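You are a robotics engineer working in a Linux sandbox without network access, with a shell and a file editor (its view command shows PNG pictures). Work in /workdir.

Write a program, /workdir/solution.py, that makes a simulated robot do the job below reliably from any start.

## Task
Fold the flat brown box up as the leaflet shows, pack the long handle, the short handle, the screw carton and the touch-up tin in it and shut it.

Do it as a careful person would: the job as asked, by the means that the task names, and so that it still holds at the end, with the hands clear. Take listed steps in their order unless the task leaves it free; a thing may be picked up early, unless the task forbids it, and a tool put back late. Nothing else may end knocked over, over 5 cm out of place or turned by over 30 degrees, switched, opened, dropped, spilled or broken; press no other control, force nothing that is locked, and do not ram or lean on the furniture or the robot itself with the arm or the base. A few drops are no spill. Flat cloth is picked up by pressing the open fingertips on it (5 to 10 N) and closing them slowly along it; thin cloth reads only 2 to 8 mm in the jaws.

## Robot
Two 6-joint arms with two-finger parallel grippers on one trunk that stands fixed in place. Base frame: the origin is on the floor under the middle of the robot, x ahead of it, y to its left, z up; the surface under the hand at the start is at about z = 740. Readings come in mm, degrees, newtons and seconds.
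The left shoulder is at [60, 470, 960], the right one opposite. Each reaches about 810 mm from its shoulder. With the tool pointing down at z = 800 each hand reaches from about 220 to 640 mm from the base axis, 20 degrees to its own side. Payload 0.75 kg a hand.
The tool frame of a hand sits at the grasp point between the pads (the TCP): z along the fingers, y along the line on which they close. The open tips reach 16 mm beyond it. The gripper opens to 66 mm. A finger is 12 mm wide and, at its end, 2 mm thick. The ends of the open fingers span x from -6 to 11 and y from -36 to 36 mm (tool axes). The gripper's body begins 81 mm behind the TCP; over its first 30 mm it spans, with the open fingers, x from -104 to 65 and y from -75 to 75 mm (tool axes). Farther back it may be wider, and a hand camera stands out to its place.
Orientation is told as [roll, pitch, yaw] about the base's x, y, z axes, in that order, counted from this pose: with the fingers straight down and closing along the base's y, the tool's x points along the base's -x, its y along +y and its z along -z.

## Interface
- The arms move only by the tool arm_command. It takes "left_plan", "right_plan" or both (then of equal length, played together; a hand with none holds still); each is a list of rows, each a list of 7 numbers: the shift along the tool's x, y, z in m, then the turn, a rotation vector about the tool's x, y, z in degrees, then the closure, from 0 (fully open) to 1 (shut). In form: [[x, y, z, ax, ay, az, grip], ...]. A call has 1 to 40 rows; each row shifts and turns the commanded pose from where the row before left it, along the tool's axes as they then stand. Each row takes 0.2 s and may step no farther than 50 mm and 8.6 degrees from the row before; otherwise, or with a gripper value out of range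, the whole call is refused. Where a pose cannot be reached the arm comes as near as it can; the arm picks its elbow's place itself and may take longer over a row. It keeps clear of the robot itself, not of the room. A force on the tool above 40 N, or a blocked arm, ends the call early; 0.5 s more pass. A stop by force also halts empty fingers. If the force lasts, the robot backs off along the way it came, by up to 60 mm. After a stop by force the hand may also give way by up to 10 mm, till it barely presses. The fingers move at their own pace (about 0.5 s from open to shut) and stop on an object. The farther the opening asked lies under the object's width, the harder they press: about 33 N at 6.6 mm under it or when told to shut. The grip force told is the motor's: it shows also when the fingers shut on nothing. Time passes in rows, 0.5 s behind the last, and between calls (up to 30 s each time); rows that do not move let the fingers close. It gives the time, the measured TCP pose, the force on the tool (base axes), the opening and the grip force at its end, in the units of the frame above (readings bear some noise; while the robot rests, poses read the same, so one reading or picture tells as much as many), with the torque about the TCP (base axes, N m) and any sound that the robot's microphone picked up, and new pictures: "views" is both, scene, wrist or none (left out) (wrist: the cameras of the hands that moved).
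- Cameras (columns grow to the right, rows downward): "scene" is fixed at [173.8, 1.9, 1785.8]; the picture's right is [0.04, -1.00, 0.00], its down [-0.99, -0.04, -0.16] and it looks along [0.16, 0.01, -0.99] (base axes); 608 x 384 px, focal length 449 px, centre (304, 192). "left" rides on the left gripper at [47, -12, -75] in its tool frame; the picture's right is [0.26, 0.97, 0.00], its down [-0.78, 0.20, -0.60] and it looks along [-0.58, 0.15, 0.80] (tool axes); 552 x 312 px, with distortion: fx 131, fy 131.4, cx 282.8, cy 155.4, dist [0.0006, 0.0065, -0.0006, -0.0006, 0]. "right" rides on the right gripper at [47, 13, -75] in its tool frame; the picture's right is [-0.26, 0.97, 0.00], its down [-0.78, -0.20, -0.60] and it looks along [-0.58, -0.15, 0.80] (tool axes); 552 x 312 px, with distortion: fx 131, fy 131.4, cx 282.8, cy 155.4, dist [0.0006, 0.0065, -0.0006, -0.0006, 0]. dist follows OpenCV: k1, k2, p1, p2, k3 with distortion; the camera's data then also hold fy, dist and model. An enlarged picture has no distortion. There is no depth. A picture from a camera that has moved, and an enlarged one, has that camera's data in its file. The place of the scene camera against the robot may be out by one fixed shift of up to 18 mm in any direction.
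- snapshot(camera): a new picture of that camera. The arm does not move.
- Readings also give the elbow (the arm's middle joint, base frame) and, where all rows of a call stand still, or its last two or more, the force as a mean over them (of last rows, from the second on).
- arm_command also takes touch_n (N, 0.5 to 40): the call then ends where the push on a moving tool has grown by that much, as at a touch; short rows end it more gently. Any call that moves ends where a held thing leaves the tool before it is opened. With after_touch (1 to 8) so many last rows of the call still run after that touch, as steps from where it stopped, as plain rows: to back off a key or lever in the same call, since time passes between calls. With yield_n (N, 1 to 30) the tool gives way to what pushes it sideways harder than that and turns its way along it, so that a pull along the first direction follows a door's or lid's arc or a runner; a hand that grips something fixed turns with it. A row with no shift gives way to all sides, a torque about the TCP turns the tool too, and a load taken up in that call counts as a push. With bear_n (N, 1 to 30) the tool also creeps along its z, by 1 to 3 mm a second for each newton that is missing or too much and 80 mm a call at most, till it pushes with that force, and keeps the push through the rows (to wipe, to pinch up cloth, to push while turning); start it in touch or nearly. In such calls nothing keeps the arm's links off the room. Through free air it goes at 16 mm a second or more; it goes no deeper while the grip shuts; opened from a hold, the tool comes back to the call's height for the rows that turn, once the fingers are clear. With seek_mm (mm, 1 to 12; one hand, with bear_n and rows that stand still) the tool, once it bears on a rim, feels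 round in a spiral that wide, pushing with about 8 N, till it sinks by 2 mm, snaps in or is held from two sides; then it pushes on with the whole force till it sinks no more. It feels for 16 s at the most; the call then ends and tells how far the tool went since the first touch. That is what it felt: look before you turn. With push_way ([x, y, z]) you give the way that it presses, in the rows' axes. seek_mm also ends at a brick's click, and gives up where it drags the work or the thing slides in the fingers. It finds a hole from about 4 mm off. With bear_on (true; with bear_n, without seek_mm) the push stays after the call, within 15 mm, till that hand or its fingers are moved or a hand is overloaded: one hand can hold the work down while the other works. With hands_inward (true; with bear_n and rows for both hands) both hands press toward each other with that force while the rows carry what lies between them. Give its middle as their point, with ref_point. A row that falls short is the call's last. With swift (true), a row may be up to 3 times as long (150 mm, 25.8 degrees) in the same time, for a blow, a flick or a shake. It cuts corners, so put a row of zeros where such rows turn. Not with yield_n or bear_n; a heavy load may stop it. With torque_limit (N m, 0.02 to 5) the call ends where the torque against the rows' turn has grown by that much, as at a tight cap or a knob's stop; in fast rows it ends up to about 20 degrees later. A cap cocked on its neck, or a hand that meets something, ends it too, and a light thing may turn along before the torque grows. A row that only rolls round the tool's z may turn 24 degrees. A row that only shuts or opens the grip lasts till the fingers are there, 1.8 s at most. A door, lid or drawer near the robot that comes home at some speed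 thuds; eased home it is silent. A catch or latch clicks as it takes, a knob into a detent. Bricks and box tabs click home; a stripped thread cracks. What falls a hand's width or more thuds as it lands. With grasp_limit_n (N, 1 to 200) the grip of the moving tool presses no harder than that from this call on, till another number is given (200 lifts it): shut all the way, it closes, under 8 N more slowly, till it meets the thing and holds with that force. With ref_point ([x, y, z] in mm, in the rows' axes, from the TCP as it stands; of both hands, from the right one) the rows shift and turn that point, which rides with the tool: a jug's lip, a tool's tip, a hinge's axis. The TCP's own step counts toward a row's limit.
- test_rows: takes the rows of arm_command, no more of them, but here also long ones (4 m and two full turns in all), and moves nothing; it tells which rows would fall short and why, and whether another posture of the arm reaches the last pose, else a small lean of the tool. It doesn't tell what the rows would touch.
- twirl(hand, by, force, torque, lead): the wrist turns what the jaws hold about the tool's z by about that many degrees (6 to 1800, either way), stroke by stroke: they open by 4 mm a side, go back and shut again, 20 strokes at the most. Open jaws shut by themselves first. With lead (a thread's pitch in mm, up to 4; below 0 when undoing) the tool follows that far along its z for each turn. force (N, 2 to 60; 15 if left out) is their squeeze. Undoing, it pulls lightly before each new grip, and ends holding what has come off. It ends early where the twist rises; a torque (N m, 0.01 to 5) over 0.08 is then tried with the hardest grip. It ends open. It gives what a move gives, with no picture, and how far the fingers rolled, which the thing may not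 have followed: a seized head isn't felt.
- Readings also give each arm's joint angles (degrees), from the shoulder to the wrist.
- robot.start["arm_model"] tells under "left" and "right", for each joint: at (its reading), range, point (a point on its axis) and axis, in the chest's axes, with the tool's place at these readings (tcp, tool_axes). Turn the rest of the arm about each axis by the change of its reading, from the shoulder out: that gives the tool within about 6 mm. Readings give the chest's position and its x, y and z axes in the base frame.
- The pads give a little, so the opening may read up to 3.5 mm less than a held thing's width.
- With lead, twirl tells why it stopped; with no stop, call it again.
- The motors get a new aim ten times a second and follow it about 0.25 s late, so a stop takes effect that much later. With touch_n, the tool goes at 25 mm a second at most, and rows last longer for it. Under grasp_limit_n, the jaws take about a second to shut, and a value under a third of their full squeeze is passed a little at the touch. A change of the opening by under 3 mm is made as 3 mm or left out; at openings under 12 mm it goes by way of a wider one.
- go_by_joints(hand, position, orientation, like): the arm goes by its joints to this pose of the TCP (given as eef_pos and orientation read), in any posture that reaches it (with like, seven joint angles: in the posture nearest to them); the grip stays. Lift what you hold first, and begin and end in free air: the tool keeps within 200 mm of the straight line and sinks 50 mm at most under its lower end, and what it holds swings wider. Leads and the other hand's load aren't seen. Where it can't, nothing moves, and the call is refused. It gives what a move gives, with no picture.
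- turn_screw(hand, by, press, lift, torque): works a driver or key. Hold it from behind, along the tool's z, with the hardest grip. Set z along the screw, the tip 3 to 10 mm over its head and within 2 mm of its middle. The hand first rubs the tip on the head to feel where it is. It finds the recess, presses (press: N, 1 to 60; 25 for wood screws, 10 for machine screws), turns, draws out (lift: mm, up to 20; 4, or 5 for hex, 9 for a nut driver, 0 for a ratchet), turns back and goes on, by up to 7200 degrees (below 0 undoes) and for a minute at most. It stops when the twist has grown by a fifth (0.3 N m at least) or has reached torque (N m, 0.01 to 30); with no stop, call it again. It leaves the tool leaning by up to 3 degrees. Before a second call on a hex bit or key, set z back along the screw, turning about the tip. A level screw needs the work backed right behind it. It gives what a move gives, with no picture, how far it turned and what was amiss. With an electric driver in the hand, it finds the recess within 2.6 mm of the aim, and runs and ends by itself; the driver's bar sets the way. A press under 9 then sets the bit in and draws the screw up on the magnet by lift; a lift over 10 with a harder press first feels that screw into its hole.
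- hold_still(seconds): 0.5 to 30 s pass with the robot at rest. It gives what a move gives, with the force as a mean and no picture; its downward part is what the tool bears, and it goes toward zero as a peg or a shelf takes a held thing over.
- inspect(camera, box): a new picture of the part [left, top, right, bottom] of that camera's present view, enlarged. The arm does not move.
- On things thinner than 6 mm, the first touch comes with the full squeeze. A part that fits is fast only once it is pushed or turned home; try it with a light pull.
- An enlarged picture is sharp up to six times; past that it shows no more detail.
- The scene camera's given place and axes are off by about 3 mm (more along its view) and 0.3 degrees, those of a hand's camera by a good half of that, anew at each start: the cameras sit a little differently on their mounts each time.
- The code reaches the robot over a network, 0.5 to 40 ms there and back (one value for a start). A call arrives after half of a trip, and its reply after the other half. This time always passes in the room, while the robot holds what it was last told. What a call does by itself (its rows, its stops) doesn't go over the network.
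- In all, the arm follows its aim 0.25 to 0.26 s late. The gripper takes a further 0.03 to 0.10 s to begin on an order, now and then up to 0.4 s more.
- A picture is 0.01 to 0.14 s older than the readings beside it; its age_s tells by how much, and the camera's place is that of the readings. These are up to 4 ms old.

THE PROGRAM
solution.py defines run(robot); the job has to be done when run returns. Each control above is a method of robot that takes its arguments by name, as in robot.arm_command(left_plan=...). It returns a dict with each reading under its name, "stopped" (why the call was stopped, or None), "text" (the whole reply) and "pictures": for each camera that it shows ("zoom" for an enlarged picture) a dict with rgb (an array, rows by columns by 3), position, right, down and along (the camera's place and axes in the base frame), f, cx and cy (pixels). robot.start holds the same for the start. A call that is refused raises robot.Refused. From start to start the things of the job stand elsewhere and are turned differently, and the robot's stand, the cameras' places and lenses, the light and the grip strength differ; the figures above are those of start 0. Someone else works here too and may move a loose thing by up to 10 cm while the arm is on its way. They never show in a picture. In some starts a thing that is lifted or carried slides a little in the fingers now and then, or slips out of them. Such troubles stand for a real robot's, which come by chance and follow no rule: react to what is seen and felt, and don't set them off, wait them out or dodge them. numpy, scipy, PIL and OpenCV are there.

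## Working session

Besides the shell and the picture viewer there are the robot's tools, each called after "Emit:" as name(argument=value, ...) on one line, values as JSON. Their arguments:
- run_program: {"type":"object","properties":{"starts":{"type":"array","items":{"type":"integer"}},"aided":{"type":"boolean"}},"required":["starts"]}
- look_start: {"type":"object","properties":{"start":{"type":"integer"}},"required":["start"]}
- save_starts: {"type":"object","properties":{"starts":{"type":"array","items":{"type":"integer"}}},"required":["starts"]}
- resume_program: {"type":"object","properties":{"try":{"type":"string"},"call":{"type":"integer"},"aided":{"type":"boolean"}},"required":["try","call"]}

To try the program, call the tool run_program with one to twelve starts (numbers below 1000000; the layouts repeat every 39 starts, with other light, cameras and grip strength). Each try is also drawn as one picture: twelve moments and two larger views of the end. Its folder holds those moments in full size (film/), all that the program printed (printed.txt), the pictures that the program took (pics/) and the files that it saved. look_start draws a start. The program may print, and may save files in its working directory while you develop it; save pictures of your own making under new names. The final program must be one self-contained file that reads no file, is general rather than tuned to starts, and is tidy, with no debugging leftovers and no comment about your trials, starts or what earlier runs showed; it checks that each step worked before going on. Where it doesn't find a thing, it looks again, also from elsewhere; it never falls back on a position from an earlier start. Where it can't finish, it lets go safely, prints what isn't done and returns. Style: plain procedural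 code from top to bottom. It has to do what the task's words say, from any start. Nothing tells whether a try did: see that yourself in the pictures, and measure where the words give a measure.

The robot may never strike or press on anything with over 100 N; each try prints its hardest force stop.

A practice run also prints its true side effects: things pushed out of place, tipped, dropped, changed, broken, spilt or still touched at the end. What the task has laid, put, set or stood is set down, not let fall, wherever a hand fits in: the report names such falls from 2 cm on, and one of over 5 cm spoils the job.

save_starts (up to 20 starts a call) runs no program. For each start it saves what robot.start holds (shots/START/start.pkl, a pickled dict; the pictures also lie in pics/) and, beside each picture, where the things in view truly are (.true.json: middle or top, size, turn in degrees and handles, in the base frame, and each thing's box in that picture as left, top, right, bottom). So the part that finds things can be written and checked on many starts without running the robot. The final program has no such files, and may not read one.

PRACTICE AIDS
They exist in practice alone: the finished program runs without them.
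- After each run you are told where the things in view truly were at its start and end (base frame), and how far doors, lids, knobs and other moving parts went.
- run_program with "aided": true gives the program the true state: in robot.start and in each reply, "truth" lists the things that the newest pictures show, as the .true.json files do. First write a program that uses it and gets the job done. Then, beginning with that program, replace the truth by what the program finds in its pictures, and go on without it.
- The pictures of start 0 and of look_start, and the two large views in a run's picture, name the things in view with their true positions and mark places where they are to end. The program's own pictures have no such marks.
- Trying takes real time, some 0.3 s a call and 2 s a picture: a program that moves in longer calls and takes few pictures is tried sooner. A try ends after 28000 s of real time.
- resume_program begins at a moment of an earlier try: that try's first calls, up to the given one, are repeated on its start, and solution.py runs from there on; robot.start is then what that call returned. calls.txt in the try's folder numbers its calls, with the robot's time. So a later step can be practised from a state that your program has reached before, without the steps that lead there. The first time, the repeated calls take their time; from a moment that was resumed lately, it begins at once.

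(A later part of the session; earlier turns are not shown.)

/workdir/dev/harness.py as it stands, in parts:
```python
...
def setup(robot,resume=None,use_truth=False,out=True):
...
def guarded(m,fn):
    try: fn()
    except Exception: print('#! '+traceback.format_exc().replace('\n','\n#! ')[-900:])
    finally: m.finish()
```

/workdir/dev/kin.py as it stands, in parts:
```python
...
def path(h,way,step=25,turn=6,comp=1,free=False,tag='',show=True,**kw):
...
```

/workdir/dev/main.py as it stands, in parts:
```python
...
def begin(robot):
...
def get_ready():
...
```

```bash
cd /workdir && cat src/d_parts.py; cat dev/harness.py
```

```text
# ---------------------------------------------------------------- finding and moving the parts

def part_at(name, place):
    return [placed(place, solid) for solid in PARTS[name]['solids']]


def blot_out(views, solids, margin):
    """Let the views say nothing where these solids are."""
    for seen in views:
        hidden = footprint(solids, margin, seen['eye'])
        for key in ('card', 'thing', 'pale'):
            seen[key] = np.where(hidden, np.minimum(seen[key], 0), seen[key])


def fit_part(name, views, allowed):
    """A part's place in the views, or None if it is not clearly there."""
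    key = 'pale' if name == 'screw carton' else 'card'
    yaws = [0] if name == 'touch-up tin' else range(-180, 180, 6)
    place, score = search(PARTS[name]['solids'], merged(views, key, 11), merged(views, 'thing', 11), allowed, yaws, 2)
    place = climb(lambda values: covered(part_at(name, values), views, 'thing'), place, [3, 3, 4], 3)
    sure = agreement(part_at(name, place), views, 'thing')
    return place if score > .5 and sure > .6 else None


def survey():
    """Find the parts that are not packed, the bare table and the leaflet's foot, from more places if need be."""
    area, views = table_corners(180, 720, -500, 120), []
    for x, y, lean in ((400, -430, 5), (420, -270, 15), (330, -200, 25), (480, -380, 20)):
        go(right=[viewpoint('right', x, y, 250, lean)] * 2, turn=8)
        if not views:
            views.append(view('scene', table_corners(180, 760, -500, 400)))
        views.append(view('right', area))
        if len(views) < 3:
            continue
        rest, found = [dict(seen) for seen in views], {}
        blot_out(rest, box_at(box['place'], box['angles']), 3)
        allowed = (GRID[..., 0] < 720) & ~footprint(box_at(box['place'], box['angles']), 8)
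        for name in parts:
            found[name] = fit_part(name, rest, allowed)
            if found[name] is not None:
                blot_out(rest, part_at(name, found[name]), 4)
        if all(place is not None for place in found.values()):
            break
    parts.update(found)
    blue = shrunk(np.any([seen['blue'] for seen in views], axis=0), 4)
    state['bare'] = shrunk(grown(blue, 40), 36)
    white = np.any([seen['white'] for seen in views], axis=0)
    state['leaflet'] = grown(shrunk(grown(white, 12), 40), 28) & (GRID[..., 0] > 440)


def parking_places(name, taken):
    """Free places for a part beside the box, the handiest first."""
    others = [solid for other, place in parts.items() if other != name and place is not None
              for solid in part_at(other, place)]
    free = shrunk(state['bare'] & ~state['leaflet'], 10) & ~taken
    if others:
        free &= ~footprint(others, 10)
    room = cv2.distanceTransform(free.astype(np.uint8), cv2.DIST_L2, 3)
    low, high = np.vstack(PARTS[name]['solids']).min(0), np.vstack(PARTS[name]['solids']).max(0)
    spots = np.array([(x, y, 0) for x in np.linspace(low[0], high[0], 9) for y in (low[1], 0, high[1])])
    options = []
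    for x in range(280, 600, 12):
        for y in range(-460, -190, 12):
            for yaw in range(-180, 180, 45):
                columns, rows = (placed((x, y, yaw), spots)[:, :2] - CORNER).astype(int).T
                gaps = room[rows, columns]
                if gaps.min() > 4 and np.linalg.norm([x - 60, y + 470]) < 560:
                    options.append((8 * max(0, 14 - gaps.min()) + gaps.mean() + np.hypot(x - 420, y + 280) / 12, (x, y, yaw)))
    return [place for _, place in sorted(options)[:60]]


def grasp_point(grasp, place, height, gap):
    """The waypoint for a grasp of a part at place, with the lower fingertip this high when the jaws are open."""
    x, y, rotation, opening = grasp
    spot = np.array([x, y, height + abs(rotation[2, 1]) * opening / 2])
    spot[:2] += ((np.interp(rotation[2, 0], [-.05, .05], [8, -2]) - 3) * rotation[:, 0] + 6 * rotation[:, 2])[:2]
    return waypoint(spot, rotation, 0, gap, place=place)


def robot_allows(goal):
    """Whether the right hand can come down to this pose without meeting the robot."""
    position, rotation = forward('right', joints_for('right', *goal[:2]))
    start, axes = arms['right']['command']
    rows = [[*(position + [0, 0, 80] - start) @ axes / 1000, *rotvec(axes.T @ rotation), 0],
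            [*np.array([-.004, 0, -.086]) @ rotation, 0, 0, 0, 0]]
    return 'body' not in state['robot'].test_rows(right_plan=[[float(x) for x in row] for row in rows])['text']


def within_reach(goal):
    for rise in (0, 90):
        joints = joints_for('right', goal[0] + [0, 0, rise], goal[1])
        if joints is None or joints[2] < 19 or abs(joints[5]) > 160 or abs(joints[3]) > 80 or not 20 < joints[4] < 120:
            return False
    return np.linalg.norm(goal[0] - HAND * goal[1][:, 2] - shoulder('right')) < 590


def choose_grasp(name, goals, most_lean):
    """The most upright grasp that reaches the part and one of the goals, with room for the fingers."""
    place = parts[name]
    others = [solid for other, at in parts.items() if other != name and at is not None for solid in part_at(other, at)]
    room = cv2.distanceTransform((~footprint(others + [table_corners(0, 1, 0, 1)], 0)).astype(np.uint8), cv2.DIST_L2, 3)
    options = []
    for x, y, turn, width in PARTS[name]['grips']:
        for opening in (min(66, width + 22), min(66, width + 12)):
            fingers = [(x, y, 0) + rot(z=turn) @ [dx, s * (opening / 2 + 5), 0] for s in (-1, 1) for dx in (-6, 6)]
            columns, rows = (placed(place, fingers)[:, :2] - CORNER).astype(int).T
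            cost = abs(x) + (width + 22 - opening) + 6 * max(0, 10 - room[rows, columns].min())
            for lean in range(-most_lean, most_lean + 1, 5):
                for tilt in (0, -5, 5, -10, 10) if most_lean > 15 else (0,):
                    rotation = rot(z=turn) @ rot(y=lean) @ rot(x=tilt) @ DOWN
                    options.append((cost + abs(lean) + 2.5 * abs(tilt), width, (x, y, rotation, opening)))
    for _, width, grasp in sorted(options, key=lambda option: option[0]):
        pick = grasp_point(grasp, place, 3, width)
        if within_reach(pick):
            goal = next((goal for goal in goals if within_reach(grasp_point(grasp, goal, 3, width))), None)
            if goal is not None and robot_allows(pick) and robot_allows(grasp_point(grasp, goal, 3, width)):
                return grasp, width, goal
    return None


def look_at_part(name):
    """Measure a part's place anew with the right hand's camera; None if it is no longer about there."""
    place = parts[name]
    views = [view('right', placed(place, prism(rectangle(-95, 95, -60, 60), 20)))]
    blot_out(views, box_at(box['place'], box['angles']), 2)
    for other, at in parts.items():
        if other != name and at is not None:
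            blot_out(views, part_at(other, at), 2)
    parts[name] = fit_part(name, views, np.linalg.norm(GRID[..., :2] - place[:2], axis=2) < 25)
    if parts[name] is not None and 'handle' not in name:
        period = 180 if name == 'screw carton' else 1e-6
        parts[name][2] = place[2] + (parts[name][2] - place[2] + period / 2) % period - period / 2


def move_part(name, grasp, width, goal, into_box):
    """Pick a part up and set it down at the goal."""
    opening = grasp[3]
    hover = grasp_point(grasp, parts[name], 80, 66)
    go(right=[stay('right', rise=max(0, hover[0][2] - aim('right')[0][2])), hover, hover], turn=8)
    look_at_part(name)
    place = parts[name]
    if place is None:
        raise Trouble(f'the {name} is not where it was')
    go(right=[grasp_point(grasp, place, height, opening) for height in (35, 22, 10, 3, 2)], step=12)
    go(right=[grasp_point(grasp, place, 3.5, 0)] * 7, grasp_limit_n=PARTS[name]['squeeze'])
    parts[name] = None
    if not -5 < gap_of('right') - width < 4:
        raise Trouble(f'the jaws did not close on the {name}')
    way = [grasp_point(grasp, place, height, 0) for height in (12, 25, 45)]
    if into_box:
        front = placed(box['place'], [relative(box['place'], [*goal[:2], 0])[0], -175, 0])
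        way += [grasp_point(grasp, (*front[:2], goal[2]), height, 0) for height in (45, 90)]
    go(right=way + [grasp_point(grasp, goal, 90 if into_box else 45, 0)], step=20)
    floor = 3 * into_box
    go(right=[grasp_point(grasp, goal, floor + height, 0) for height in (40, 22, 14, 8, 4, 3.5)], step=12)
    held = -5 < gap_of('right') - width < 4
    loose = min(66, width + 9)
    go(right=[grasp_point(grasp, goal, floor + height, loose) for height in (3.5, 3.5, 3.5, 90)], step=15)
    if not held:
        raise Trouble(f'the {name} was lost on the way')
    parts[name] = np.array(goal, float)
    if into_box:
        del parts[name]


def shift_part(name, taken, into_box=False):
    """Move a part into its slot if that is wanted and within reach, else to a place that is not taken."""
    try:
        if parts[name] is None:
            raise Trouble(f'the {name} was not found')
        plan = None
        if into_box:
            x, y, _ = placed(box['place'], [*PARTS[name]['slot'], 0])
            slots = [(x, y, box['place'][2] + turn) for turn in (0, 180)]
            plan = choose_grasp(name, slots, 15)
        into_box = plan is not None
        plan = plan or choose_grasp(name, parking_places(name, taken), 40)
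        if plan is None:
            raise Trouble(f'there is no way to move the {name}')
        move_part(name, *plan, into_box)
    except Trouble as trouble:
        print(f'Moving the {name}: {trouble}')
        let_go()
        look_at_box()
        survey()


def swept(places):
    """The part of the table that the flat box and the fingers round it cover, at and between these places."""
    outlines = [placed(place, prism(rectangle(-half, half, -front, 350), 0))
                for place in places for half, front in ((115, 192), (150, 150))]
    return footprint([np.vstack(outlines)], 22)


def clear_the_way(taken):
    """Move the parts that lie on the taken part of the table out of it."""
    for _ in range(9):
        in_the_way = [name for name, place in parts.items()
                      if place is None or (footprint(part_at(name, place), 0) & taken).any()]
        if not in_the_way:
            return
        shift_part(in_the_way[0], taken)
    raise Trouble('the parts could not be moved out of the way')


def pack(name):
    for _ in range(6):
        shift_part(name, footprint(box_at(box['place'], box['angles']), 45), into_box=True)
        if name not in parts:
            return
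    raise Trouble(f'the {name} could not be packed')


"dev wrapper round main.py: logs, truth comparison, checkpoints"
import sys,pickle,time,copy,traceback,importlib.util,types
import numpy as np
np.set_printoptions(suppress=True,linewidth=200,precision=1)
def load_main(path='/workdir/dev/main.py'):
    m=types.ModuleType('main'); exec(compile(open(path).read(),path,'exec'),m.__dict__); return m
NM={'left side':'near side','right side':'far side','front wall':'front wall','wall top':'wall top','inner wall':'inner wall','back wall':'back wall','lid':'lid','lid flap':'flap','left front ear':'near front ear','right front ear':'far front ear','left back ear':'near back ear','right back ear':'far back ear','left lid wing':'near wing','right lid wing':'far wing'}
SH={'near side':'nS','far side':'fS','front wall':'F','wall top':'T','inner wall':'I','back wall':'B','lid':'L','flap':'P','near front ear':'nfe','far front ear':'ffe','near back ear':'nbe','far back ear':'fbe','near wing':'nW','far wing':'fW'}
PIV={'near side':(-101.5,0),'far side':(101.5,0),'front wall':(0,-91.5),'back wall':(0,91.5),'wall top':(0,-139.5),'inner wall':(0,-145.8),'lid':(0,139.5),'flap':(0,311.7),'near front ear':(-125.35,-88.5),'far front ear':(125.35,-88.5),'near back ear':(-125.35,88.5),'far back ear':(125.35,88.5),'near wing':(-97,225.6),'far wing':(97,225.6)}
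def f(v,n=0): return '['+' '.join(f'{x:.{n}f}' for x in v)+']'
def truth_box(m,T):
    ang=dict.fromkeys(m.PANELS,0.); ang.update({NM[k[15:]]:t['now'] for k,t in T.items() if k[15:] in NM})
    fr={None:(np.eye(3),np.zeros(3))}
    for n,(par,h,ax,_) in m.PANELS.items():
        R=m.rot(*np.multiply(ax,ang[n])); Rp,tp=fr[par]; fr[n]=Rp@R,Rp@(h-R@h)+tp
    A=[];B=[]
    for k,t in T.items():
        if k=='flat brown box': A.append([0,0]);B.append(t['centre'][:2])
        n=NM.get(k[15:])
        if n: R,p=fr[m.PANELS[n][0]]; A.append((R@[*PIV[n],1.5]+p)[:2]);B.append(t['pivot'][:2])
    if len(A)<3: return None,ang
    A=np.array(A,float);B=np.array(B);a=A-A.mean(0);b=B-B.mean(0)
    yaw=np.degrees(np.arctan2((a[:,0]*b[:,1]-a[:,1]*b[:,0]).sum(),(a*b).sum()))
    return np.r_[B.mean(0)-m.rot(z=yaw)[:2,:2]@A.mean(0),yaw],ang
class Proxy:
    def __init__(s,robot,m,start=None,n=0):
        s.r=robot;s.m=m;s.start=start or robot.start;s.Refused=robot.Refused;s.n=n;s.T={};s.fresh={};s.shown={};s.take(robot.start)
    def take(s,r):
        for t in r.get('truth') or []: s.T[t['name']]=t; s.fresh[t['name']]=t
    def __getattr__(s,name):
        def call(**kw):
            s.n+=1; r=getattr(s.r,name)(**kw); s.take(r); m=s.m
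            if name=='inspect': s.pic=r['pictures']['zoom']
            if 'left_eef_pos' in r:
                fn=[x.name for x in traceback.extract_stack() if x.filename.endswith('main.py')]
                fn=[x for x in fn if x not in('go','follow')][-1:]; old=m.state.get('reply'); m.state['reply']=r; t=''
                for h in ('left','right'):
                    if 'joints' in m.arms.get(h,{}) :
                        p=m.true_pose(h,m.read_joints(h))[0]
                        t+=f" {h[0].upper() if h+'_plan' in kw else h[0]}{f(m.relative(m.box['place'],p))}e{f(m.lag_of(h))}F{f(r[h+'_ft_force'])}g{r[h+'_finger_gap']:.0f}"
                m.state['reply']=old
                ch=' '.join(f"{SH[NM[k[15:]]]}={v['now']:.0f}" for k,v in s.T.items() if k[15:] in NM and abs(v['now']-s.shown.get(k,0))>1.5 and not s.shown.update({k:v['now']}))
                ex=[l[:150] for l in r['text'].split('\n') if l.startswith(('stopped','heard')) or 'out of reach' in l]
                print(('#! ' if any('heard' not in l for l in ex) else '')+str(s.n),*fn,t,ch,*ex)
            return r
        return call
def setup(robot,resume=None,use_truth=False,out=True):
    m=load_main(); 
    if out: sys.stdout=open('out.txt','w',buffering=1)
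    if resume:
        d=pickle.load(open(resume,'rb')); P=Proxy(robot,m,d['start'],d['n']); P.T={**d['T'],**P.T}
        for k in('state','arms','box','parts'): getattr(m,k).update(d[k])
        m.state.update(robot=P,reply=d['state']['reply'])
    else: P=Proxy(robot,m)
    m.P=P; P.data=[]; P.shots=[]
    def save():
        pickle.dump(dict(start=P.start,n=P.n,T=P.T,state={k:v for k,v in m.state.items() if k!='robot'},arms=m.arms,box={k:v for k,v in m.box.items() if k!='views'},parts=m.parts),open(f'ck{P.n}.pkl','wb'))
    m.save=save
    map_of=m.map_of
    def map2(pic,R,eye): P.shots.append((pic,R,eye)); return map_of(pic,R,eye)
    m.map_of=map2
    def record(kind,before,**kw):
        P.data.append(dict(kind=kind,n=P.n,shots=P.shots,T=dict(P.T),before=before,after=copy.deepcopy({k:v for k,v in m.box.items() if k!='views'}),parts=copy.deepcopy(m.parts),**kw)); P.shots=[]
    def wrap(name,after,ck=False):
        fn=getattr(m,name)
        def w(*a,**k):
            P.fresh={}; P.shots=[]; before=copy.deepcopy({k:v for k,v in m.box.items() if k!='views'}); t=time.process_time(); r=None
            try: r=fn(*a,**k); return r
            finally:
                record(name,before,args=a); print(f'# {P.n} {name} {time.process_time()-t:.0f}s',after(a,r))
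                if ck: save()
        w.__name__=name; setattr(m,name,w)
    def box_line(a,r):
        tp,ta=truth_box(m,P.fresh); b=m.box; s=f(b['place'],1)
        if tp is not None:
            d=b['place']-tp; s+=' err'+f(d,1)
            if use_truth and 'bias' in m.state: b['place']=tp+m.state['bias']
            else: m.state['bias']=d
        _,ta=truth_box(m,P.T)
        s+=' '+' '.join(f"{SH[k]}{ta[k]:.0f}/{b['angles'][k]:.0f}" for k in SH if k in a or abs(ta[k]-b['angles'][k])>6 or abs(ta[k]-P.shown.get('#'+k,0))>3)
        P.shown.update({'#'+k:v for k,v in ta.items()})
        if use_truth and P.T: b['angles']=ta
        return s+f" sure {getattr(m,'sure',0):.2f}"
    fit_box=m.fit_box
    def fb(*a,**k):
        r=fit_box(*a,**k); m.sure=r[2]; return r
    m.fit_box=fb
    def part_err(n):
        p=m.parts.get(n); t=P.T.get(n)
        if p is None: return n[:5]+' None'
        if t is None: return n[:5]+f(p)
        per=360 if 'handle' in n else 180
        return n[:5]+f(p[:2])+'err'+f([*(p[:2]-t['centre'][:2]),0 if 'tin' in n else (p[2]-t['yaw']+per/2)%per-per/2])
    def cal_line(a,r):
        m.state.pop('bias',None)
        return f"{r} {box_line((),r)} "+' '.join(f(m.arms[h]['offsets'],1) for h in m.arms)+' scene'+f(m.state['scene'][1]-P.start['pictures']['scene']['position'])
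    wrap('look_at_box',box_line,True); wrap('find_blank',box_line); wrap('calibrate',cal_line,True)
    wrap('survey',lambda a,r:' '.join(part_err(n) for n in m.parts),True); wrap('look_at_part',lambda a,r:part_err(a[0]))
    m.print=lambda *a:print('#!',*a)
    m.finish=lambda:pickle.dump(P.data,open('data.pkl','wb'))
    return m,P
def guarded(m,fn):
    try: fn()
    except Exception: print('#! '+traceback.format_exc().replace('\n','\n#! ')[-900:])
    finally: m.finish()
```

```bash
cd /workdir && cat src/e_fold.py src/f_run.py
```

```text
# ---------------------------------------------------------------- placing the box

def work_place(y, nearest, farthest):
    """Where the box should lie at this y: as far out as the leaflet allows, and turned only if that makes room."""
    foot = GRID[state['leaflet']][::7]
    options = []
    for yaw in range(-9, 10):
        u, v, _ = relative((0, y, yaw), foot).T
        half = np.interp(v, [-200, -150, 150, 160, 300, 360], [105, 158, 158, 146, 146, 90])
        x = min(farthest, (u - half)[(v > -200) & (v < 360)].min(initial=1e3) / cos_sin(yaw)[0])
        options.append((min(x, nearest) - 1.5 * abs(yaw), (max(x, nearest - 18), y, yaw)))
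    return np.array(max(options)[1], float)


def off_place(place):
    """Whether the box lies too far from this place to be worked on."""
    return (abs(box['place'] - place) > [7, 18, 2.5]).any()


def fingertip(hand, place, spot, push):
    """A waypoint for the shut fingertips at a spot on the box, leaning toward the shoulder as far as needed."""
    point = placed(place, spot)
    bearing = np.degrees(np.arctan2(*(point - shoulder(hand))[1::-1]))
    lean = np.degrees(np.arcsin(np.clip((np.linalg.norm((point - shoulder(hand))[:2]) - 560) / 216, .15, .75)))
    rotation = rot(z=bearing) @ rot(y=-lean) @ DOWN
    return waypoint(point - [0, 0, TABLE], rotation, 0, 0, push, place=(0, 0, 0))


def slide_blank(goal):
    """Press the flat box down with a fingertip of each hand and slide it to the goal."""
    start, spots = box['place'], {}
    for hand, v in (('left', 240), ('right', -115)):
        u = min(range(-80, 81, 10), key=lambda u: abs(placed(start, [u, v, 0])[0] - 370) + abs(u) / 4)
        spots[hand] = np.array([u, v, 3.0])

    def both(place, rise=0, press=0, drag=0):
        ways = {}
        for hand, spot in spots.items():
            travel = placed(goal, spot) - placed(start, spot)
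            push = drag * travel / max(np.linalg.norm(travel), 10) - [0, 0, press]
            ways[hand] = fingertip(hand, place, spot + [0, 0, rise], push)
        return ways

    def follow(points, **options):
        go([point['left'] for point in points], [point['right'] for point in points], **options)

    follow([both(start, 80), both(start, 30), both(start, 8)], step=20, turn=8)
    follow([both(start), both(start, 0, 8)], step=3)
    follow([both(start + (goal - start) * share, 0, 8, 3) for share in np.linspace(0, 1, 6)] + [both(goal, 0, 8, 3)] * 3, step=8)
    follow([both(goal, 0, 4), both(goal), both(goal, 15), both(goal, 70)], step=15)
    box['place'] = goal


def front_wall_grip(gap, rise=0, push=(0, 0, 0)):
    return along([0, -88, 22 + rise], gap=gap, push=push)


def carry_tray(goal):
    """Take the folded tray by its front wall and slide it to the goal."""
    go(right=[front_wall_grip(44, 60), front_wall_grip(44)] + [front_wall_grip(0)] * 3, step=15)
    box['place'] = goal
    go(right=[front_wall_grip(0)] * 2 + [front_wall_grip(44)] * 2 + [front_wall_grip(44, 60)], step=12)


# ---------------------------------------------------------------- sides and wings

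def crease_near_side():
    """The right hand holds the near side down while a left fingertip lifts the opposite edge of the flat box."""
    def hold(rise, push=(0, 0, 0)):
        return across('right', [-110, 30, 3 + rise], 0, 28, push=push)

    def edge(angle, away=0, rise=0, push=(0, 0, 0)):
        (c, s), length = cos_sin(angle), 250.2 + away
        return across('left', [length * c + 1.5 * s - 101.5, 30, 1.5 + length * s - 1.5 * c + rise], 5 - .45 * angle, 28,
                      1, 66, push)

    def lift(angle, force):
        c, s = cos_sin(angle)
        return edge(angle, push=force * np.array([-c - .29 * s, 0, .29 * c - s]))

    firm = hold(0, (5, 0, -16))
    go([edge(0, 5, 70), edge(0, 5, 8)], [hold(70), hold(8)], step=15)
    go([edge(0, 5), edge(0, 5, push=(0, 0, -3)), edge(0, push=(-7, 0, -2))], [hold(0), hold(0, (0, 0, -16)), firm], step=3)
    go([lift(angle, 7) for angle in [*np.linspace(0, 51, 15)[1:], *[51] * 10]], [firm], step=10)
    shares = np.linspace(1, 0, 7)[1:]
    go([lift(25 + 25 * share, 1 + 6 * share) for share in shares] + [edge(25, 15)] * 2 + [edge(10, 15, 30), edge(10, 15, 70)],
       [hold(0, (5 * share, 0, -8 - 8 * share)) for share in shares] + [hold(0, (0, 0, -6)), hold(10), hold(50)], step=15)
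    box['angles']['near side'] = 21


def tip_up(grip, hold):
    """Tip the box up by a wall and lower it again, while the other hand holds a panel down.

    grip(angle, gap, rise) and hold(rise, press) give the waypoints of the two hands.
    """
    angles = np.linspace(0, 56, 12)
    return [([grip(0, 44, 70), grip(0, 44, 35), grip(0, 44)], [hold(70), hold(8), hold(0)]),
            ([grip(0, 44), grip(0), grip(0)], [hold(0, 1)]),
            ([grip(angle) for angle in [*angles[1:], *[56] * 8]], [hold(4 * cos_sin(angle)[1], 1) for angle in angles[1:]]),
            ([grip(angle) for angle in angles[-2::-1]] + [grip(0), grip(0, 40), grip(0, 40, 70)],
             [hold(np.interp(angle, [0, 25], [14, 3]), np.interp(angle, [20, 40], [0, 1])) for angle in angles[-2::-1]]
             + [hold(20), hold(60), hold(70)])]


def crease_sideways(s, kind):
    """The left hand holds a side or a wing down while the right tips the box up by the opposite side wall."""
    hinge, v, grip_v = {'side': (101.5, 30, 30), 'wing': (97, 225, 20)}[kind]

    def hold(rise, press=0):
        return across('left', [s * (hinge + 9), v, 3 + rise], 4 * s, 20 if kind == 'wing' else 28, push=(0, 0, -9 * press))

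    def grip(angle, gap=0, rise=0):
        c, k = cos_sin(angle)
        return across('right', [s * (103 - 204.5 * c + 20 * k), grip_v, 204.5 * k + 20 * c + rise], .7 * s * angle, gap=gap)

    for gripping, holding in tip_up(grip, hold):
        go(holding, gripping, step=12)
    box['angles'][f'{END[s]} {kind}'] = 21


def fold_over(s, kind):
    """Fold a creased side or wing as far inward as it goes, while the other hand anchors the box."""
    hinge, length, v = {'side': (101.5, 47.2, 30), 'wing': (97, 39.3, 200)}[kind]
    pusher, holder = ('right', 'left') if s < 0 else ('left', 'right')

    def pad(angle, away=0, rise=0, force=0):
        (c, k), below = cos_sin(angle), np.interp(angle, [45, 90], [8, 12])
        radius, drop = (length, below) if angle < 90 else (length - below, 0)
        point = [s * (hinge + radius * c + 1.5 * k + away), v, max(radius * k + 1.5 - 1.5 * c - drop, 5) + rise]
        c, k = cos_sin(max(angle - 90, 0))
        return across(pusher, point, -s * np.interp(angle, [90, 150], [2, -20]), 28, s, 66, (-s * force * c, 0, -force * k))

    def anchor(against=0, rise=0, press=16):
        if s < 0:
            return across(holder, [hinge + 8.5, v, 3 + rise], 0, 28, push=(-.6 * against, 0, -press))
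        return across(holder, [-hinge, v, 16 + rise], 2, 28, gap=0 if press else 44, push=(.8 * against, 0, -press / 2))

    go(**{pusher: [pad(16, 9, 70), pad(16, 9, 8)], holder: [anchor(0, 70, 0), anchor(0, 8, 0)]}, step=15)
    go(**{pusher: [pad(16, 9), pad(16, 9), pad(16, 2)], holder: [anchor(0, 0, 0), anchor()]}, step=3)
    force = 8
    for start, end in ((16, 40), (40, 65), (65, 100), (100, 140), (140, 178)):
        angles = np.linspace(start, end, 6)
        go(**{pusher: [pad(angle, force=force) for angle in angles],
              holder: [anchor(force * cos_sin(max(angle - 90, 0))[0]) for angle in angles]}, step=4)
        c, k = cos_sin(max(end - 90, 0))
        force = np.clip(force + .6 * lag_of(pusher) @ [s * c, 0, k], 3, 14)
    go(**{pusher: [pad(180, force=10)] * 12, holder: [anchor()]})
    go(**{pusher: [pad(angle) for angle in np.linspace(165, 85, 6)]}, step=8)
    go(**{pusher: [pad(85, 20), pad(85, 20, 60)], holder: [anchor(0, 0, 0), anchor(0, 70, 0)]}, step=10)
    box['angles'][f'{END[s]} {kind}'] = 84 if kind == 'side' else 96


def raise_panel(s, kind):
    """Crease a side or a wing if it is still flat, else fold it over."""
    if box['angles'][f'{END[s]} {kind}'] > 11:
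        fold_over(s, kind)
    elif s < 0 and kind == 'side':
        crease_near_side()
    else:
        crease_sideways(s, kind)


def floor_hold(hand, u, v, rise, press=0):
    return along([u, v, 3 + rise], 30 * SIDE[hand], push=(0, 0, -press))


def square_side(s):
    """Pinch a side wall that leans, to stand it upright."""
    def pinch(gap, rise=0):
        return across('left', [s * 102, 35, 16 + rise], -3, 24, gap=gap)

    holding = [floor_hold('right', -35 * s, -5, *step) for step in ((70,), (8,), (3,), (0,), (0, 16))]
    go([pinch(56, 70), pinch(56, 50)], holding, step=12)
    go([pinch(56)] + [pinch(0)] * 3 + [pinch(44), pinch(44, 55)], step=12)
    go(right=holding[3::-1], step=15)
    box['angles'][f'{END[s]} side'] = 88


# ---------------------------------------------------------------- ears and front wall

def fold_ear(s, which):
    """Sweep an ear inward with one open finger, low down, while the other hand holds the floor."""
    e, pusher, holder = (-1, 'right', 'left') if which == 'front' else (1, 'left', 'right')

    def pad(angle, rise=0, force=0, away=0):
        (c, k), radius = cos_sin(angle), np.interp(angle, [80, 120], [38, 42])
        behind = np.interp(angle, [0, 90, 130, 170], [2, 7, 8, 10])
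        point = [s * (102 - radius * k + behind * c + away), e * (93 + radius * c + behind * k),
                 np.interp(angle, [80, 120], [8, 28]) + rise]
        return across(pusher, point, 5 * s, 24, s, 66, (-s * c * force, -e * k * force, 0))

    holding = [floor_hold(holder, -35 * s, -5 * e, *step) for step in ((70,), (8,), (3,), (0,), (0, 16))]
    go(**{pusher: [pad(0, rise, away=32) for rise in (70, 45, 0)], holder: holding[:3]}, step=15)
    go(**{holder: holding[3:]}, step=3)
    angles = [*np.linspace(0, 90, 9)[1:], *np.linspace(90, 162, 9)]
    go(**{pusher: [pad(0)] + [pad(angle, force=2.5) for angle in angles]}, step=6)
    go(**{pusher: [pad(163, force=2)] * 8 + [pad(150), pad(130), pad(110), pad(100, 45)]}, step=8)
    go(**{holder: holding[3::-1]}, step=15)
    box['angles'][f'{END[s]} {which} ear'] = 88


def crease_front():
    """The right hand holds the front wall down while the left tips the box up by its near side."""
    def hold(rise, press=0):
        return floor_hold('right', 0, -101, rise, 14 * press)

    def grip(angle, gap=0, rise=0):
        c, k = cos_sin(angle)
        return across('left', [-104, 130 * c - 18 * k - 88, 130 * k + 18 * c + rise], -3, 38 - angle / 2, gap=gap)

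    for gripping, holding in tip_up(grip, hold):
        go(gripping, holding, step=12)
    box['angles']['front wall'] = 22


def roll_front():
    """Push the front wall up, roll the inner wall over the ears and pinch it home; then press its tabs into their slots."""
    def hold(rise, press=0, against=0):
        return across('left', [-15, 45, 3 + rise], -8, push=(0, -against, -press))

    def inner_pad(v, z, tilt, gap, push=(0, 0, 0)):
        return along([45, v, z], -tilt, 1, gap, push)

    def raising(angle, away=0, rise=0, force=0):
        c, s = cos_sin(angle)
        return inner_pad(-93.5 - 100.3 * c - 1.5 * s - away, 100.3 * s - 8.5 - 1.5 * c + rise,
                         np.interp(angle, [20, 90], [22, 12]), np.interp(angle, [55, 90], [0, 44]), (0, force, 0))

    def rolling(slope):
        """The pad on the inner wall, when that points this far below the level."""
        radius = np.interp(slope, [-90, -50, -15, 30, 70], [32, 22, 22, 36, 42])
        force = np.interp(slope, [-90, -50, -15, 30], [6, 9, 9, 7])
        (c, s), (top_c, top_s) = cos_sin(slope), cos_sin(np.interp(slope, [-90, 5], [5, 80]))
        v = -91.5 + 6.3 * top_s + radius * c + np.interp(slope, [-90, 0, 90], [-3.5, 0, 1.5])
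        gap = np.interp(slope, [-90, -30], [44, 34]) if slope < 0 else max(34 * (slope < 30), v + 93)
        return inner_pad(v, 49.5 + 6.3 * top_c - radius * s + 1.5 * c, np.interp(slope, [-90, 0], [12, 0]), gap,
                         (0, -force * min(s, 0), -force * c))

    def ridge(rise, press=0):
        return across('left', [-62, -83, 53 + rise], -10, 22, push=(0, 0, -press))

    go([hold(70), hold(8), hold(3)], [raising(20, 10, rise) for rise in (60, 10, 0)], step=15)
    go([hold(0), hold(0, 16)], [raising(20, 8), raising(20, 3)], step=3)
    go([hold(0, 16, 2)], [raising(angle, force=4) for angle in np.linspace(20, 90, 11)], step=6)
    for start, end in ((-90, -40), (-40, -15), (-15, 15), (15, 55), (55, 90)):
        go([hold(0, 18, 6 * (end < 0))], [rolling(slope) for slope in np.linspace(start, end, 6)], step=5, rubbing=True)
    pinch = stay('right', 0)
    go([hold(0, 18)], [pinch] * 5, rubbing=True)
    if gap_of('right') > 11:
        go([hold(0, 22)], [(*pinch[:3], np.array([0, 0, 10.0]))] * 5, rubbing=True)
    go([hold(0, 10), hold(0), hold(70), ridge(20), ridge(5)], [pinch], step=15, rubbing=True)
    state['clicks'] = 0
    go([ridge(0), ridge(0, 10), ridge(0, 10)], [pinch], step=3, rubbing=True, grasp_limit_n=12)
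    for press in (16, 22, 28):
        if not state['clicks']:
            go([ridge(0, press)] * 4, [(*pinch[:3], np.array([0, 0, -8.0]))], rubbing=True)
    go([ridge(0), ridge(30), ridge(70)], [pinch], rubbing=True)
    go(right=[stay('right', 50), stay('right', 50), stay('right', 50, rise=70)], grasp_limit_n=200)
    box['angles'].update({'front wall': 90, 'wall top': 80, 'inner wall': 100})


def seat_front():
    """Press the front wall's ridge down, so that the tabs sit deep in their slots."""
    def ridge(rise, press=0):
        return across('right', [0, -89, 52 + rise], 0, 4, push=(0, 0, -press))

    go(right=[ridge(50), ridge(6)], turn=8)
    go(right=[ridge(0, press) for press in (0, 12, 18, 24) for _ in range(5)], step=3)
    go(right=[ridge(0), ridge(60)], step=15)


# ---------------------------------------------------------------- flap and lid

def fold_flap():
    """The right hand tips the box so that the flap comes off the table; the left takes it and bends it up."""
    def wall(tip, gap=0, rise=0):
        c, k = cos_sin(tip)
        return along([0, 5 * c - 20 * k - 93, 5 * k + 20 * c + rise], -tip, gap=gap)

    def flap(tip, angle, gap=0, away=0, push=(0, 0, 0)):
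        (c, k), (flap_c, flap_k) = cos_sin(.92 * tip), cos_sin(angle)
        return along([0, 404.7 * c - 93 + (11 + away) * flap_c, 404.7 * k + 1.5 + (11 + away) * flap_k], 90 - angle,
                     gap=gap, push=push)

    go([along([0, 330, 184], 30, gap=66)], [wall(0, 44, 70), wall(0, 44), wall(0), wall(0)], step=15)
    go([along([0, 400, 184], 45, gap=66), flap(16, 30, 66, 60)], [wall(8), wall(16)], step=20)
    go([flap(16, 30, 66)] * 2 + [flap(16, 30)] * 3, step=10)
    tips = np.linspace(16, 0, 7)[1:]
    go([flap(tip, 75 - tip * 45 / 16) for tip in tips], [wall(tip) for tip in tips], step=10)
    go([flap(0, angle, push=(0, 0, -3)) for angle in (90, 110, 130, 130, 130, 130, 130)])
    go([flap(0, 105), flap(0, 80), flap(0, 78, 30), flap(0, 78, 30), flap(0, 78, 30, 60)],
       [wall(0), wall(0), wall(0), wall(0, 44), wall(0, 44, 70)], step=12)
    box['angles']['flap'] = 67


def on_lid(back, lid, distance, height):
    """The point (u = 0) at this distance from the lid's hinge and height over its inner face's plane."""
    (back_c, back_s), (c, s) = cos_sin(back), cos_sin(back + lid)
    return np.array([0, 91.5 + 48 * back_c + distance * c - height * s, 1.5 + 48 * back_s + distance * s + height * c])


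def raise_lid():
    """Lift the lid by a wing, get a finger behind it and push it over until it hangs above the tray."""
    def wing(angle, gap=0, away=0):
        return across('left', on_lid(.75 * angle, .25 * angle, 95, 18 + away) + [-95, 0, 0], 5, 25 - .7 * angle, gap=gap)

    def behind(angle, height=-1.5, distance=148):
        back = np.interp(angle, [0, 110], [0, 84])
        return along(on_lid(back, angle - back, distance, height), np.interp(angle, [20, 90, 180], [76, 42, 30]))

    def over(angle):
        back = min(90, .8 * angle)
        return along(on_lid(back, angle - back, np.interp(angle, [95, 140], [148, 85]), -1.5),
                     np.interp(angle, [95, 150], [42, 50]))

    go([wing(0, 40, 70), wing(0, 40), wing(0, 40)], [front_wall_grip(44, 60), front_wall_grip(44), front_wall_grip(0)], step=15)
    go([wing(0)] * 6, [front_wall_grip(0, push=(0, 0, -6))], grasp_limit_n=15)
    go([wing(angle) for angle in [*np.linspace(0, 78, 14)[1:], *[78] * 5]], step=12)
    go([wing(65), wing(50), wing(38), wing(36, 30), wing(36, 30), wing(36, 30, 60)], step=12, grasp_limit_n=200)
    go([along([0, 340, 220], 30), behind(22, -12, 230), behind(22, -12)], step=20)
    go([behind(angle) for angle in np.linspace(25, 95, 11)], step=10)
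    go(right=[front_wall_grip(40), front_wall_grip(40), front_wall_grip(40, 40), along([0, -130, 70], -25, gap=40),
              along([0, -104, 12], -35), along([0, -97, 12], -35)], step=15)
    go([over(angle) for angle in np.linspace(98, 150, 9)], step=8)


def tuck_flap():
    """With one right finger on the lid and the other pushing the flap in, shut the lid; the left backs the box."""
    def jaws(ajar, inward, gap, tilt, against=0, press=0, rise=0):
        return along(on_lid(90, 90 - ajar, 172.2 - inward, -1.5) + [0, 0, rise], tilt, 1, gap, (0, against, -press))

    def backing(away, z=38, against=0):
        return along([0, 94 + away, z], 25, push=(0, -against, 0))

    go(right=[along([0, -125, 20], -30), along([0, -125, 150], -10, gap=66), jaws(32, 28, 66, -4, rise=22),
              jaws(32, 28, 66, -4, rise=3), jaws(23, 28, 66, -4)], step=12)
    go([along([0, 45, 125], 45), backing(14, 90), backing(14), backing(2), backing(0)], step=12)
    go(right=[jaws(18, 28, 66, -4)], step=5)
    force = 7
    go([backing(0, against=force)], [jaws(18, 46, 44, -4, force)] * 2, step=3, rubbing=True)
    force = np.clip(force - lag_of('right')[1], 2, 14)
    go([backing(0, against=force)], [jaws(18, 46, 44, -4, force)] * 3 + [jaws(8, 46, 44, -14, force, 2)] * 4,
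       step=3, rubbing=True)
    go([backing(0, against=1)], [jaws(7, 46, 66, -6, 0, 3)] * 2, step=3, rubbing=True)
    go([backing(0, against=3)], [jaws(0, 46, 66, 0, 0, press) for press in (3, 10, 16) for _ in range(3)], step=5, rubbing=True)
    go([backing(6)], [jaws(0, 46, 66, 0), jaws(0, 46, 66, 0, rise=15)], step=5, rubbing=True)
    go([backing(15, 90), backing(60, 160)], [jaws(0, 46, 66, 0, rise=70)], rubbing=True)


def shut_lid():
    raise_lid()
    tuck_flap()
    box['angles'].update({'back wall': 90, 'lid': 90, 'flap': 88, 'near wing': 90, 'far wing': 90})


# ---------------------------------------------------------------- the job

def attempt(action, arguments, changed):
    """Do something to the box, come clear of it whatever happens, and look at the result."""
    try:
        action(*arguments)
    except Trouble as trouble:
        print(f'{action.__name__}: {trouble}')
        let_go()
    look_at_box(*changed)


def fold(panel, least, action, *arguments, tries=3):
    """Repeat an action until the panel is seen to stand at this angle or more."""
    for _ in range(tries):
        if box['angles'][panel] < least:
            attempt(action, arguments, [panel])
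    if box['angles'][panel] < least:
        raise Trouble(f'the {panel} stays at {box["angles"][panel]:.0f} degrees')


def bring_box(place, action):
    """Repeat an action until the box is seen to lie at this place."""
    for _ in range(4):
        if off_place(place):
            attempt(action, [place], [])


def begin(robot):
    state.clear()
    state.update(robot=robot, reply=robot.start, scene=told_pose(robot.start['pictures']['scene']), adrift=False, clicks=0)
    box.update(place=np.zeros(3), angles=dict.fromkeys(PANELS, 0.0))
    parts.update(dict.fromkeys(PARTS))
    for hand, s in SIDE.items():
        position, rotation = forward(hand, read_joints(hand))
        axes, eye = told_pose(robot.start['pictures'][hand])
        arms[hand] = {'offsets': np.zeros(6), 'gap': 66, 'camera axes': rotation.T @ axes, 'camera': (eye - position) @ rotation}
    for hand, s in SIDE.items():
        swing(hand, np.array([300, s * 450, 1000.0]), rot(z=-s * 90) @ DOWN)


def get_ready():
    find_blank()
    if not (calibrate(40) or calibrate(0)):
        raise Trouble('the cameras could not be calibrated on the flat box')
    survey()
    state['first place'], state['second place'] = work_place(30, 388, 405), work_place(-50, 380, 396)
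    clear_the_way(swept([box['place'], state['first place']]) | swept([state['second place'] + [0, 80, 0]]))
    look_at_box()
    bring_box(state['first place'], slide_blank)
    calibrate()
    look_at_box()


def fold_sides():
    for s, end in END.items():
        fold(f'{end} side', 65, raise_panel, s, 'side', tries=5)


def fold_ears():
    for which in ('front', 'back'):
        for s, end in END.items():
            fold(f'{end} {which} ear', 60, fold_ear, s, which)
    for s, end in END.items():
        attempt(square_side, [s], [f'{end} side'])


def fold_front():
    fold('front wall', 12, crease_front)
    fold('front wall', 80, roll_front, tries=1)


def fold_wings():
    bring_box(state['second place'], carry_tray)
    for s, end in END.items():
        fold(f'{end} wing', 80, raise_panel, s, 'wing', tries=5)


def fold_lid_flap():
    fold('flap', 45, fold_flap)
    attempt(seat_front, [], [])


def pack_parts():
    survey()
    for name in PARTS:
        pack(name)
    go(right=[stay('right', 66)], grasp_limit_n=200)
    look_at_box()


def shut_box():
    fold('lid', 80, shut_lid, tries=1)


JOB = (('getting the flat box into place', get_ready), ('folding the sides up', fold_sides),
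       ('folding the ears in', fold_ears), ('rolling the front wall over', fold_front),
       ('folding the wings up', fold_wings), ('folding the flap up', fold_lid_flap),
       ('packing the parts', pack_parts), ('shutting the lid', shut_box))


def run(robot):
    begin(robot)
    for number, (_, stage) in enumerate(JOB):
        try:
            stage()
        except (Trouble, robot.Refused) as trouble:
            let_go()
            print(f'Stopped: {trouble}. Not done: ' + ', '.join(task for task, _ in JOB[number:]) + '.')
            return
    print('The box is folded, packed and shut.')
```

```bash
cd /workdir && cat dev/build.sh && cat > solution.py <<'E'
import sys; sys.path.insert(0,'/workdir/dev')
from harness import *
def run(robot):
    m,P=setup(robot)
    def job():
        m.begin(P); m.get_ready()
    guarded(m,job)
E
sh dev/build.sh
```

```text
cd /workdir; cat src/a_base.py src/b_arms.py src/c_see.py src/d_parts.py src/e_fold.py src/f_run.py > dev/main.py; python3 -m py_compile dev/main.py
```

Emit:
run_program(starts=[3,0], aided=true)

```text
start 3: the program ran to its end; ended at 127 s after 62 calls; force stops 0; side effects: none; picture: runs/058_start3/film.png
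truly, at the start (base frame, mm): flat brown box middle [390.0, 8.0, 741.0], turned -2.0 degrees; long handle middle [390.0, -291.0, 748.0], turned 86.0 degrees; flat brown box inside top [390.0, 10.0, 743.0], turned -2.0 degrees; short handle middle [464.0, -269.0, 748.0], turned -97.0 degrees; screw carton middle [571.0, -197.0, 750.0], turned -23.0 degrees; touch-up tin middle [543.0, -325.0, 751.0], turned 74.0 degrees; flat brown box left side middle [264.0, 12.0, 741.0], turned to 0.0 degrees (shut 90.0, open 0.0); flat brown box left front ear middle [260.0, -105.0, 741.0], turned to -0.0 degrees (shut 90.0, open 0.0); flat brown box left back ear middle [268.0, 127.0, 741.0], turned to 0.0 degrees (shut 90.0, open 0.0); flat brown box front wall middle [386.0, -108.0, 741.0], turned to -0.0 degrees (shut 90.0, open 0.0); flat brown box wall top middle [385.0, -135.0, 741.0], turned to -0.0 degrees (shut 90.0, open 0.0); flat brown box back wall middle [393.0, 124.0, 741.0], turned to -0.0 degrees (shut 90.0, open 0.0); flat brown box inner wall middle [384.0, -162.0, 741.0], turned to 0.0 degrees (shut 90.0, open 0.0); flat brown box right side middle [515.0, 4.0, 741.0], turned to 0.0 degrees (shut 90.0, open 0.0); flat brown box left lid wing middle [281.0, 241.0, 741.0], turned to 0.0 degrees (shut 90.0, open 0.0); flat brown box right front ear middle [511.0, -113.0, 741.0], turned to -0.0 degrees (shut 90.0, open 0.0)
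truly, at the end (base frame, mm): flat brown box middle [401.0, 32.0, 742.0], turned 0.0 degrees; long handle middle [390.0, -291.0, 748.0], turned 86.0 degrees; flat brown box inside top [401.0, 34.0, 743.0], turned 0.0 degrees; short handle middle [464.0, -269.0, 748.0], turned -97.0 degrees; screw carton middle [571.0, -197.0, 750.0], turned -23.0 degrees; touch-up tin middle [543.0, -325.0, 751.0], turned 74.0 degrees; flat brown box inner wall middle [400.0, -138.0, 742.0], turned to -0.0 degrees (shut 90.0, open 0.0); flat brown box lid middle [403.0, 258.0, 741.0], turned to 0.0 degrees (shut 90.0, open 0.0); flat brown box wall top middle [400.0, -111.0, 742.0], turned to 0.1 degrees (shut 90.0, open 0.0); flat brown box front wall middle [400.0, -84.0, 741.0], turned to -0.0 degrees (shut 90.0, open 0.0); flat brown box lid flap middle [403.0, 364.0, 742.0], turned to 0.0 degrees (shut 90.0, open 0.0); flat brown box left lid wing middle [287.0, 262.0, 742.0], turned to 0.0 degrees (shut 90.0, open 0.0); flat brown box back wall middle [402.0, 148.0, 742.0], turned to -0.0 degrees (shut 90.0, open 0.0); flat brown box right lid wing middle [518.0, 261.0, 742.0], turned to 0.0 degrees (shut 90.0, open 0.0); flat brown box right front ear middle [526.0, -86.0, 742.0], turned to 0.0 degrees (shut 90.0, open 0.0); flat brown box left front ear middle [275.0, -84.0, 742.0], turned to 0.0 degrees (shut 90.0, open 0.0)
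truly, parts that move: flat brown box left side turns from 90 (shut) to 0 (open) degrees: 0 at the start, 0 to 0 on the way, 0 at the end; flat brown box left front ear turns from 90 (shut) to 0 (open) degrees: -0 at the start, -0 to -0 on the way, 0 at the end; flat brown box left back ear turns from 90 (shut) to 0 (open) degrees: 0 at the start, 0 to 0 on the way, 0 at the end; flat brown box front wall turns from 90 (shut) to 0 (open) degrees: -0 at the start, -0 to -0 on the way, -0 at the end; flat brown box wall top turns from 90 (shut) to 0 (open) degrees: -0 at the start, -0 to 0.1 on the way, 0.1 at the end; flat brown box back wall turns from 90 (shut) to 0 (open) degrees: -0 at the start, -0 to -0 on the way, -0 at the end; flat brown box inner wall turns from 90 (shut) to 0 (open) degrees: 0 at the start, 0 to 0 on the way, -0 at the end; flat brown box right side turns from 90 (shut) to 0 (open) degrees: 0 at the start, 0 to 0 on the way, 0 at the end

start 0: the program ran to its end; ended at 164 s after 80 calls; force stops 0; side effects: none; picture: runs/058_start0/film.png
truly, at the start (base frame, mm): flat brown box middle [444.0, 77.0, 741.0], turned -7.0 degrees; long handle middle [564.0, -198.0, 748.0], turned 90.0 degrees; flat brown box inside top [444.0, 79.0, 743.0], turned -7.0 degrees; short handle middle [334.0, -157.0, 748.0], turned -140.0 degrees; screw carton middle [468.0, -229.0, 750.0], turned 77.0 degrees; touch-up tin middle [293.0, -296.0, 751.0], turned 133.0 degrees; flat brown box left side middle [319.0, 93.0, 741.0], turned to 0.0 degrees (shut 90.0, open 0.0); flat brown box left front ear middle [304.0, -23.0, 741.0], turned to 0.0 degrees (shut 90.0, open 0.0); flat brown box front wall middle [429.0, -38.0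, 742.0], turned to 0.0 degrees (shut 90.0, open 0.0); flat brown box wall top middle [426.0, -65.0, 742.0], turned to 0.0 degrees (shut 90.0, open 0.0); flat brown box inner wall middle [422.0, -91.0, 742.0], turned to 0.0 degrees (shut 90.0, open 0.0); flat brown box left back ear middle [334.0, 207.0, 741.0], turned to 0.0 degrees (shut 90.0, open 0.0); flat brown box back wall middle [458.0, 192.0, 741.0], turned to 0.0 degrees (shut 90.0, open 0.0); flat brown box right side middle [568.0, 62.0, 741.0], turned to 0.0 degrees (shut 90.0, open 0.0); flat brown box right front ear middle [553.0, -55.0, 742.0], turned to -0.0 degrees (shut 90.0, open 0.0); flat brown box right back ear middle [583.0, 176.0, 741.0], turned to 0.0 degrees (shut 90.0, open 0.0)
truly, at the end (base frame, mm): flat brown box middle [412.0, 35.0, 742.0], turned -1.0 degrees; long handle middle [419.0, -304.0, 748.0], turned 0.0 degrees; flat brown box inside top [412.0, 37.0, 743.0], turned -1.0 degrees; short handle middle [369.0, -221.0, 748.0], turned -180.0 degrees; screw carton middle [468.0, -229.0, 750.0], turned 77.0 degrees; touch-up tin middle [293.0, -296.0, 751.0], turned 133.0 degrees; flat brown box lid middle [416.0, 261.0, 741.0], turned to 0.0 degrees (shut 90.0, open 0.0); flat brown box inner wall middle [409.0, -135.0, 742.0], turned to -0.0 degrees (shut 90.0, open 0.0); flat brown box wall top middle [409.0, -108.0, 742.0], turned to 0.1 degrees (shut 90.0, open 0.0); flat brown box front wall middle [410.0, -81.0, 741.0], turned to -0.0 degrees (shut 90.0, open 0.0); flat brown box lid flap middle [418.0, 367.0, 742.0], turned to 0.0 degrees (shut 90.0, open 0.0); flat brown box left lid wing middle [300.0, 266.0, 742.0], turned to 0.0 degrees (shut 90.0, open 0.0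); flat brown box back wall middle [414.0, 151.0, 742.0], turned to -0.0 degrees (shut 90.0, open 0.0); flat brown box right lid wing middle [532.0, 262.0, 742.0], turned to 0.0 degrees (shut 90.0, open 0.0); flat brown box right front ear middle [535.0, -85.0, 742.0], turned to 0.0 degrees (shut 90.0, open 0.0); flat brown box left front ear middle [284.0, -80.0, 742.0], turned to 0.0 degrees (shut 90.0, open 0.0)
truly, parts that move: flat brown box left side turns from 90 (shut) to 0 (open) degrees: 0 at the start, 0 to 0 on the way, 0 at the end; flat brown box left front ear turns from 90 (shut) to 0 (open) degrees: 0 at the start, 0 to 0 on the way, 0 at the end; flat brown box front wall turns from 90 (shut) to 0 (open) degrees: 0 at the start, 0 to 0 on the way, -0 at the end; flat brown box wall top turns from 90 (shut) to 0 (open) degrees: 0 at the start, 0 to 0.1 on the way, 0.1 at the end; flat brown box inner wall turns from 90 (shut) to 0 (open) degrees: 0 at the start, 0 to 0 on the way, -0 at the end; flat brown box left back ear turns from 90 (shut) to 0 (open) degrees: 0 at the start, 0 to 0 on the way, 0 at the end; flat brown box back wall turns from 90 (shut) to 0 (open) degrees: 0 at the start, 0 to 0 on the way, -0 at the end; flat brown box right side turns from 90 (shut) to 0 (open) degrees: 0 at the start, 0 to 0 on the way, 0 at the end
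```

```bash
cd /workdir; grep '^#' runs/058_start3/out.txt; echo; grep '^#' runs/058_start0/out.txt; grep slide runs/058_start0/out.txt
```

```text
# 3 find_blank 1s [380.2 8.5 -1.7] err[-9.3 0.6 0.2]  sure 1.00
# 23 calibrate 2s True [395.2 4.2 -1.9] err[5.4 -3.7 -0.1]  sure 1.00 [0.1 -0.1 0.7 0.6 -3.6 3.0] [-0.8 -0.6 1.3 0.8 -2.4 -0.6] scene[18 -11 -13]
# 28 survey 4s long [395 -294]err[5 -3 -1] short[469 -273]err[5 -4 0] screw[572 -205]err[1 -8 0] touch[547 -329]err[4 -4 0]
# 32 look_at_box 1s [394.7 4.0 -2.1] err[4.9 -4.0 -0.2]  sure 0.99
# 40 look_at_box 1s [405.8 27.5 -0.7] err[4.6 -5.0 -0.3]  sure 1.00
# 58 calibrate 2s True [405.5 29.4 -0.5] err[4.4 -3.0 -0.2]  sure 1.00 [0.2 -0.1 0.8 0.5 -3.6 3.3] [-0.7 -0.4 1.1 0.8 -2.4 -0.4] scene[22 -14 -14]
# 62 look_at_box 1s [405.3 28.9 -0.5] err[4.1 -3.7 -0.1]  sure 0.99

# 3 find_blank 1s [439.8 67.0 -7.3] err[-3.8 -10.6 -0.1]  sure 0.99
# 23 calibrate 2s True [441.4 74.3 -7.5] err[-2.2 -3.2 -0.2]  sure 0.99 [-0.9 -0.5 0.8 3.5 -0.9 -1.5] [0.3 0.0 0.5 -1.3 0.4 1.2] scene[7 4 -8]
# 28 survey 4s long [560 -200]err[-4 -2 0] short[331 -158]err[-3 -1 1] screw[467 -230]err[-1 -1 -1] touch[290 -296]err[-2 0 0]
# 32 look_at_part 1s long [561 -202]err[-3 -4 0]
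# 41 look_at_part 2s short[330 -159]err[-4 -2 0]
# 50 look_at_box 1s [441.6 74.0 -7.5] err[-1.9 -3.4 -0.3]  sure 1.00
# 58 look_at_box 1s [409.8 32.2 -1.3] err[-2.0 -2.9 -0.3]  sure 1.00
# 76 calibrate 2s True [409.4 32.7 -1.2] err[-2.4 -2.4 -0.2]  sure 1.00 [-1.0 -0.6 1.0 3.6 -0.9 -1.5] [0.3 0.0 0.4 -1.3 0.5 1.3] scene[6 5 -7]
# 80 look_at_box 1s [409.4 32.4 -1.2] err[-2.4 -2.8 -0.2]  sure 0.99
51 slide_blank  L[-75 238 28]e[-1 -0 -0]F[2 -0 3]g0 R[-57 -111 28]e[-0 -1 0]F[1 2 4]g0 
52 slide_blank  L[-75 238 19]e[-1 -0 -1]F[-1 0 19]g0 R[-57 -111 19]e[0 -1 -1]F[0 -0 18]g0 
53 slide_blank  L[-138 175 20]e[-2 -1 -0]F[6 -1 1]g0 R[-71 -167 19]e[1 -2 -1]F[7 11 4]g0 
54 slide_blank  L[-135 177 90]e[1 0 0]F[-1 1 -6]g0 R[-72 -166 88]e[0 -0 -2]F[-1 -2 -6]g0 
```

```bash
cd /workdir; cat > dev/sol.sh <<'E'
#!/bin/sh
# usage: sol.sh "python statements" [resume-ck]
R=None; [ -n "$2" ] && R="'/workdir/$2'"
sh /workdir/dev/build.sh
cat > /workdir/solution.py <<EOT
import sys; sys.path.insert(0,'/workdir/dev')
from harness import *
def run(robot):
    m,P=setup(robot,resume=$R)
    def job():
        $1
    guarded(m,job)
EOT
E
chmod +x dev/sol.sh; dev/sol.sh "m.run(P)"
```

```text
(no output)
```

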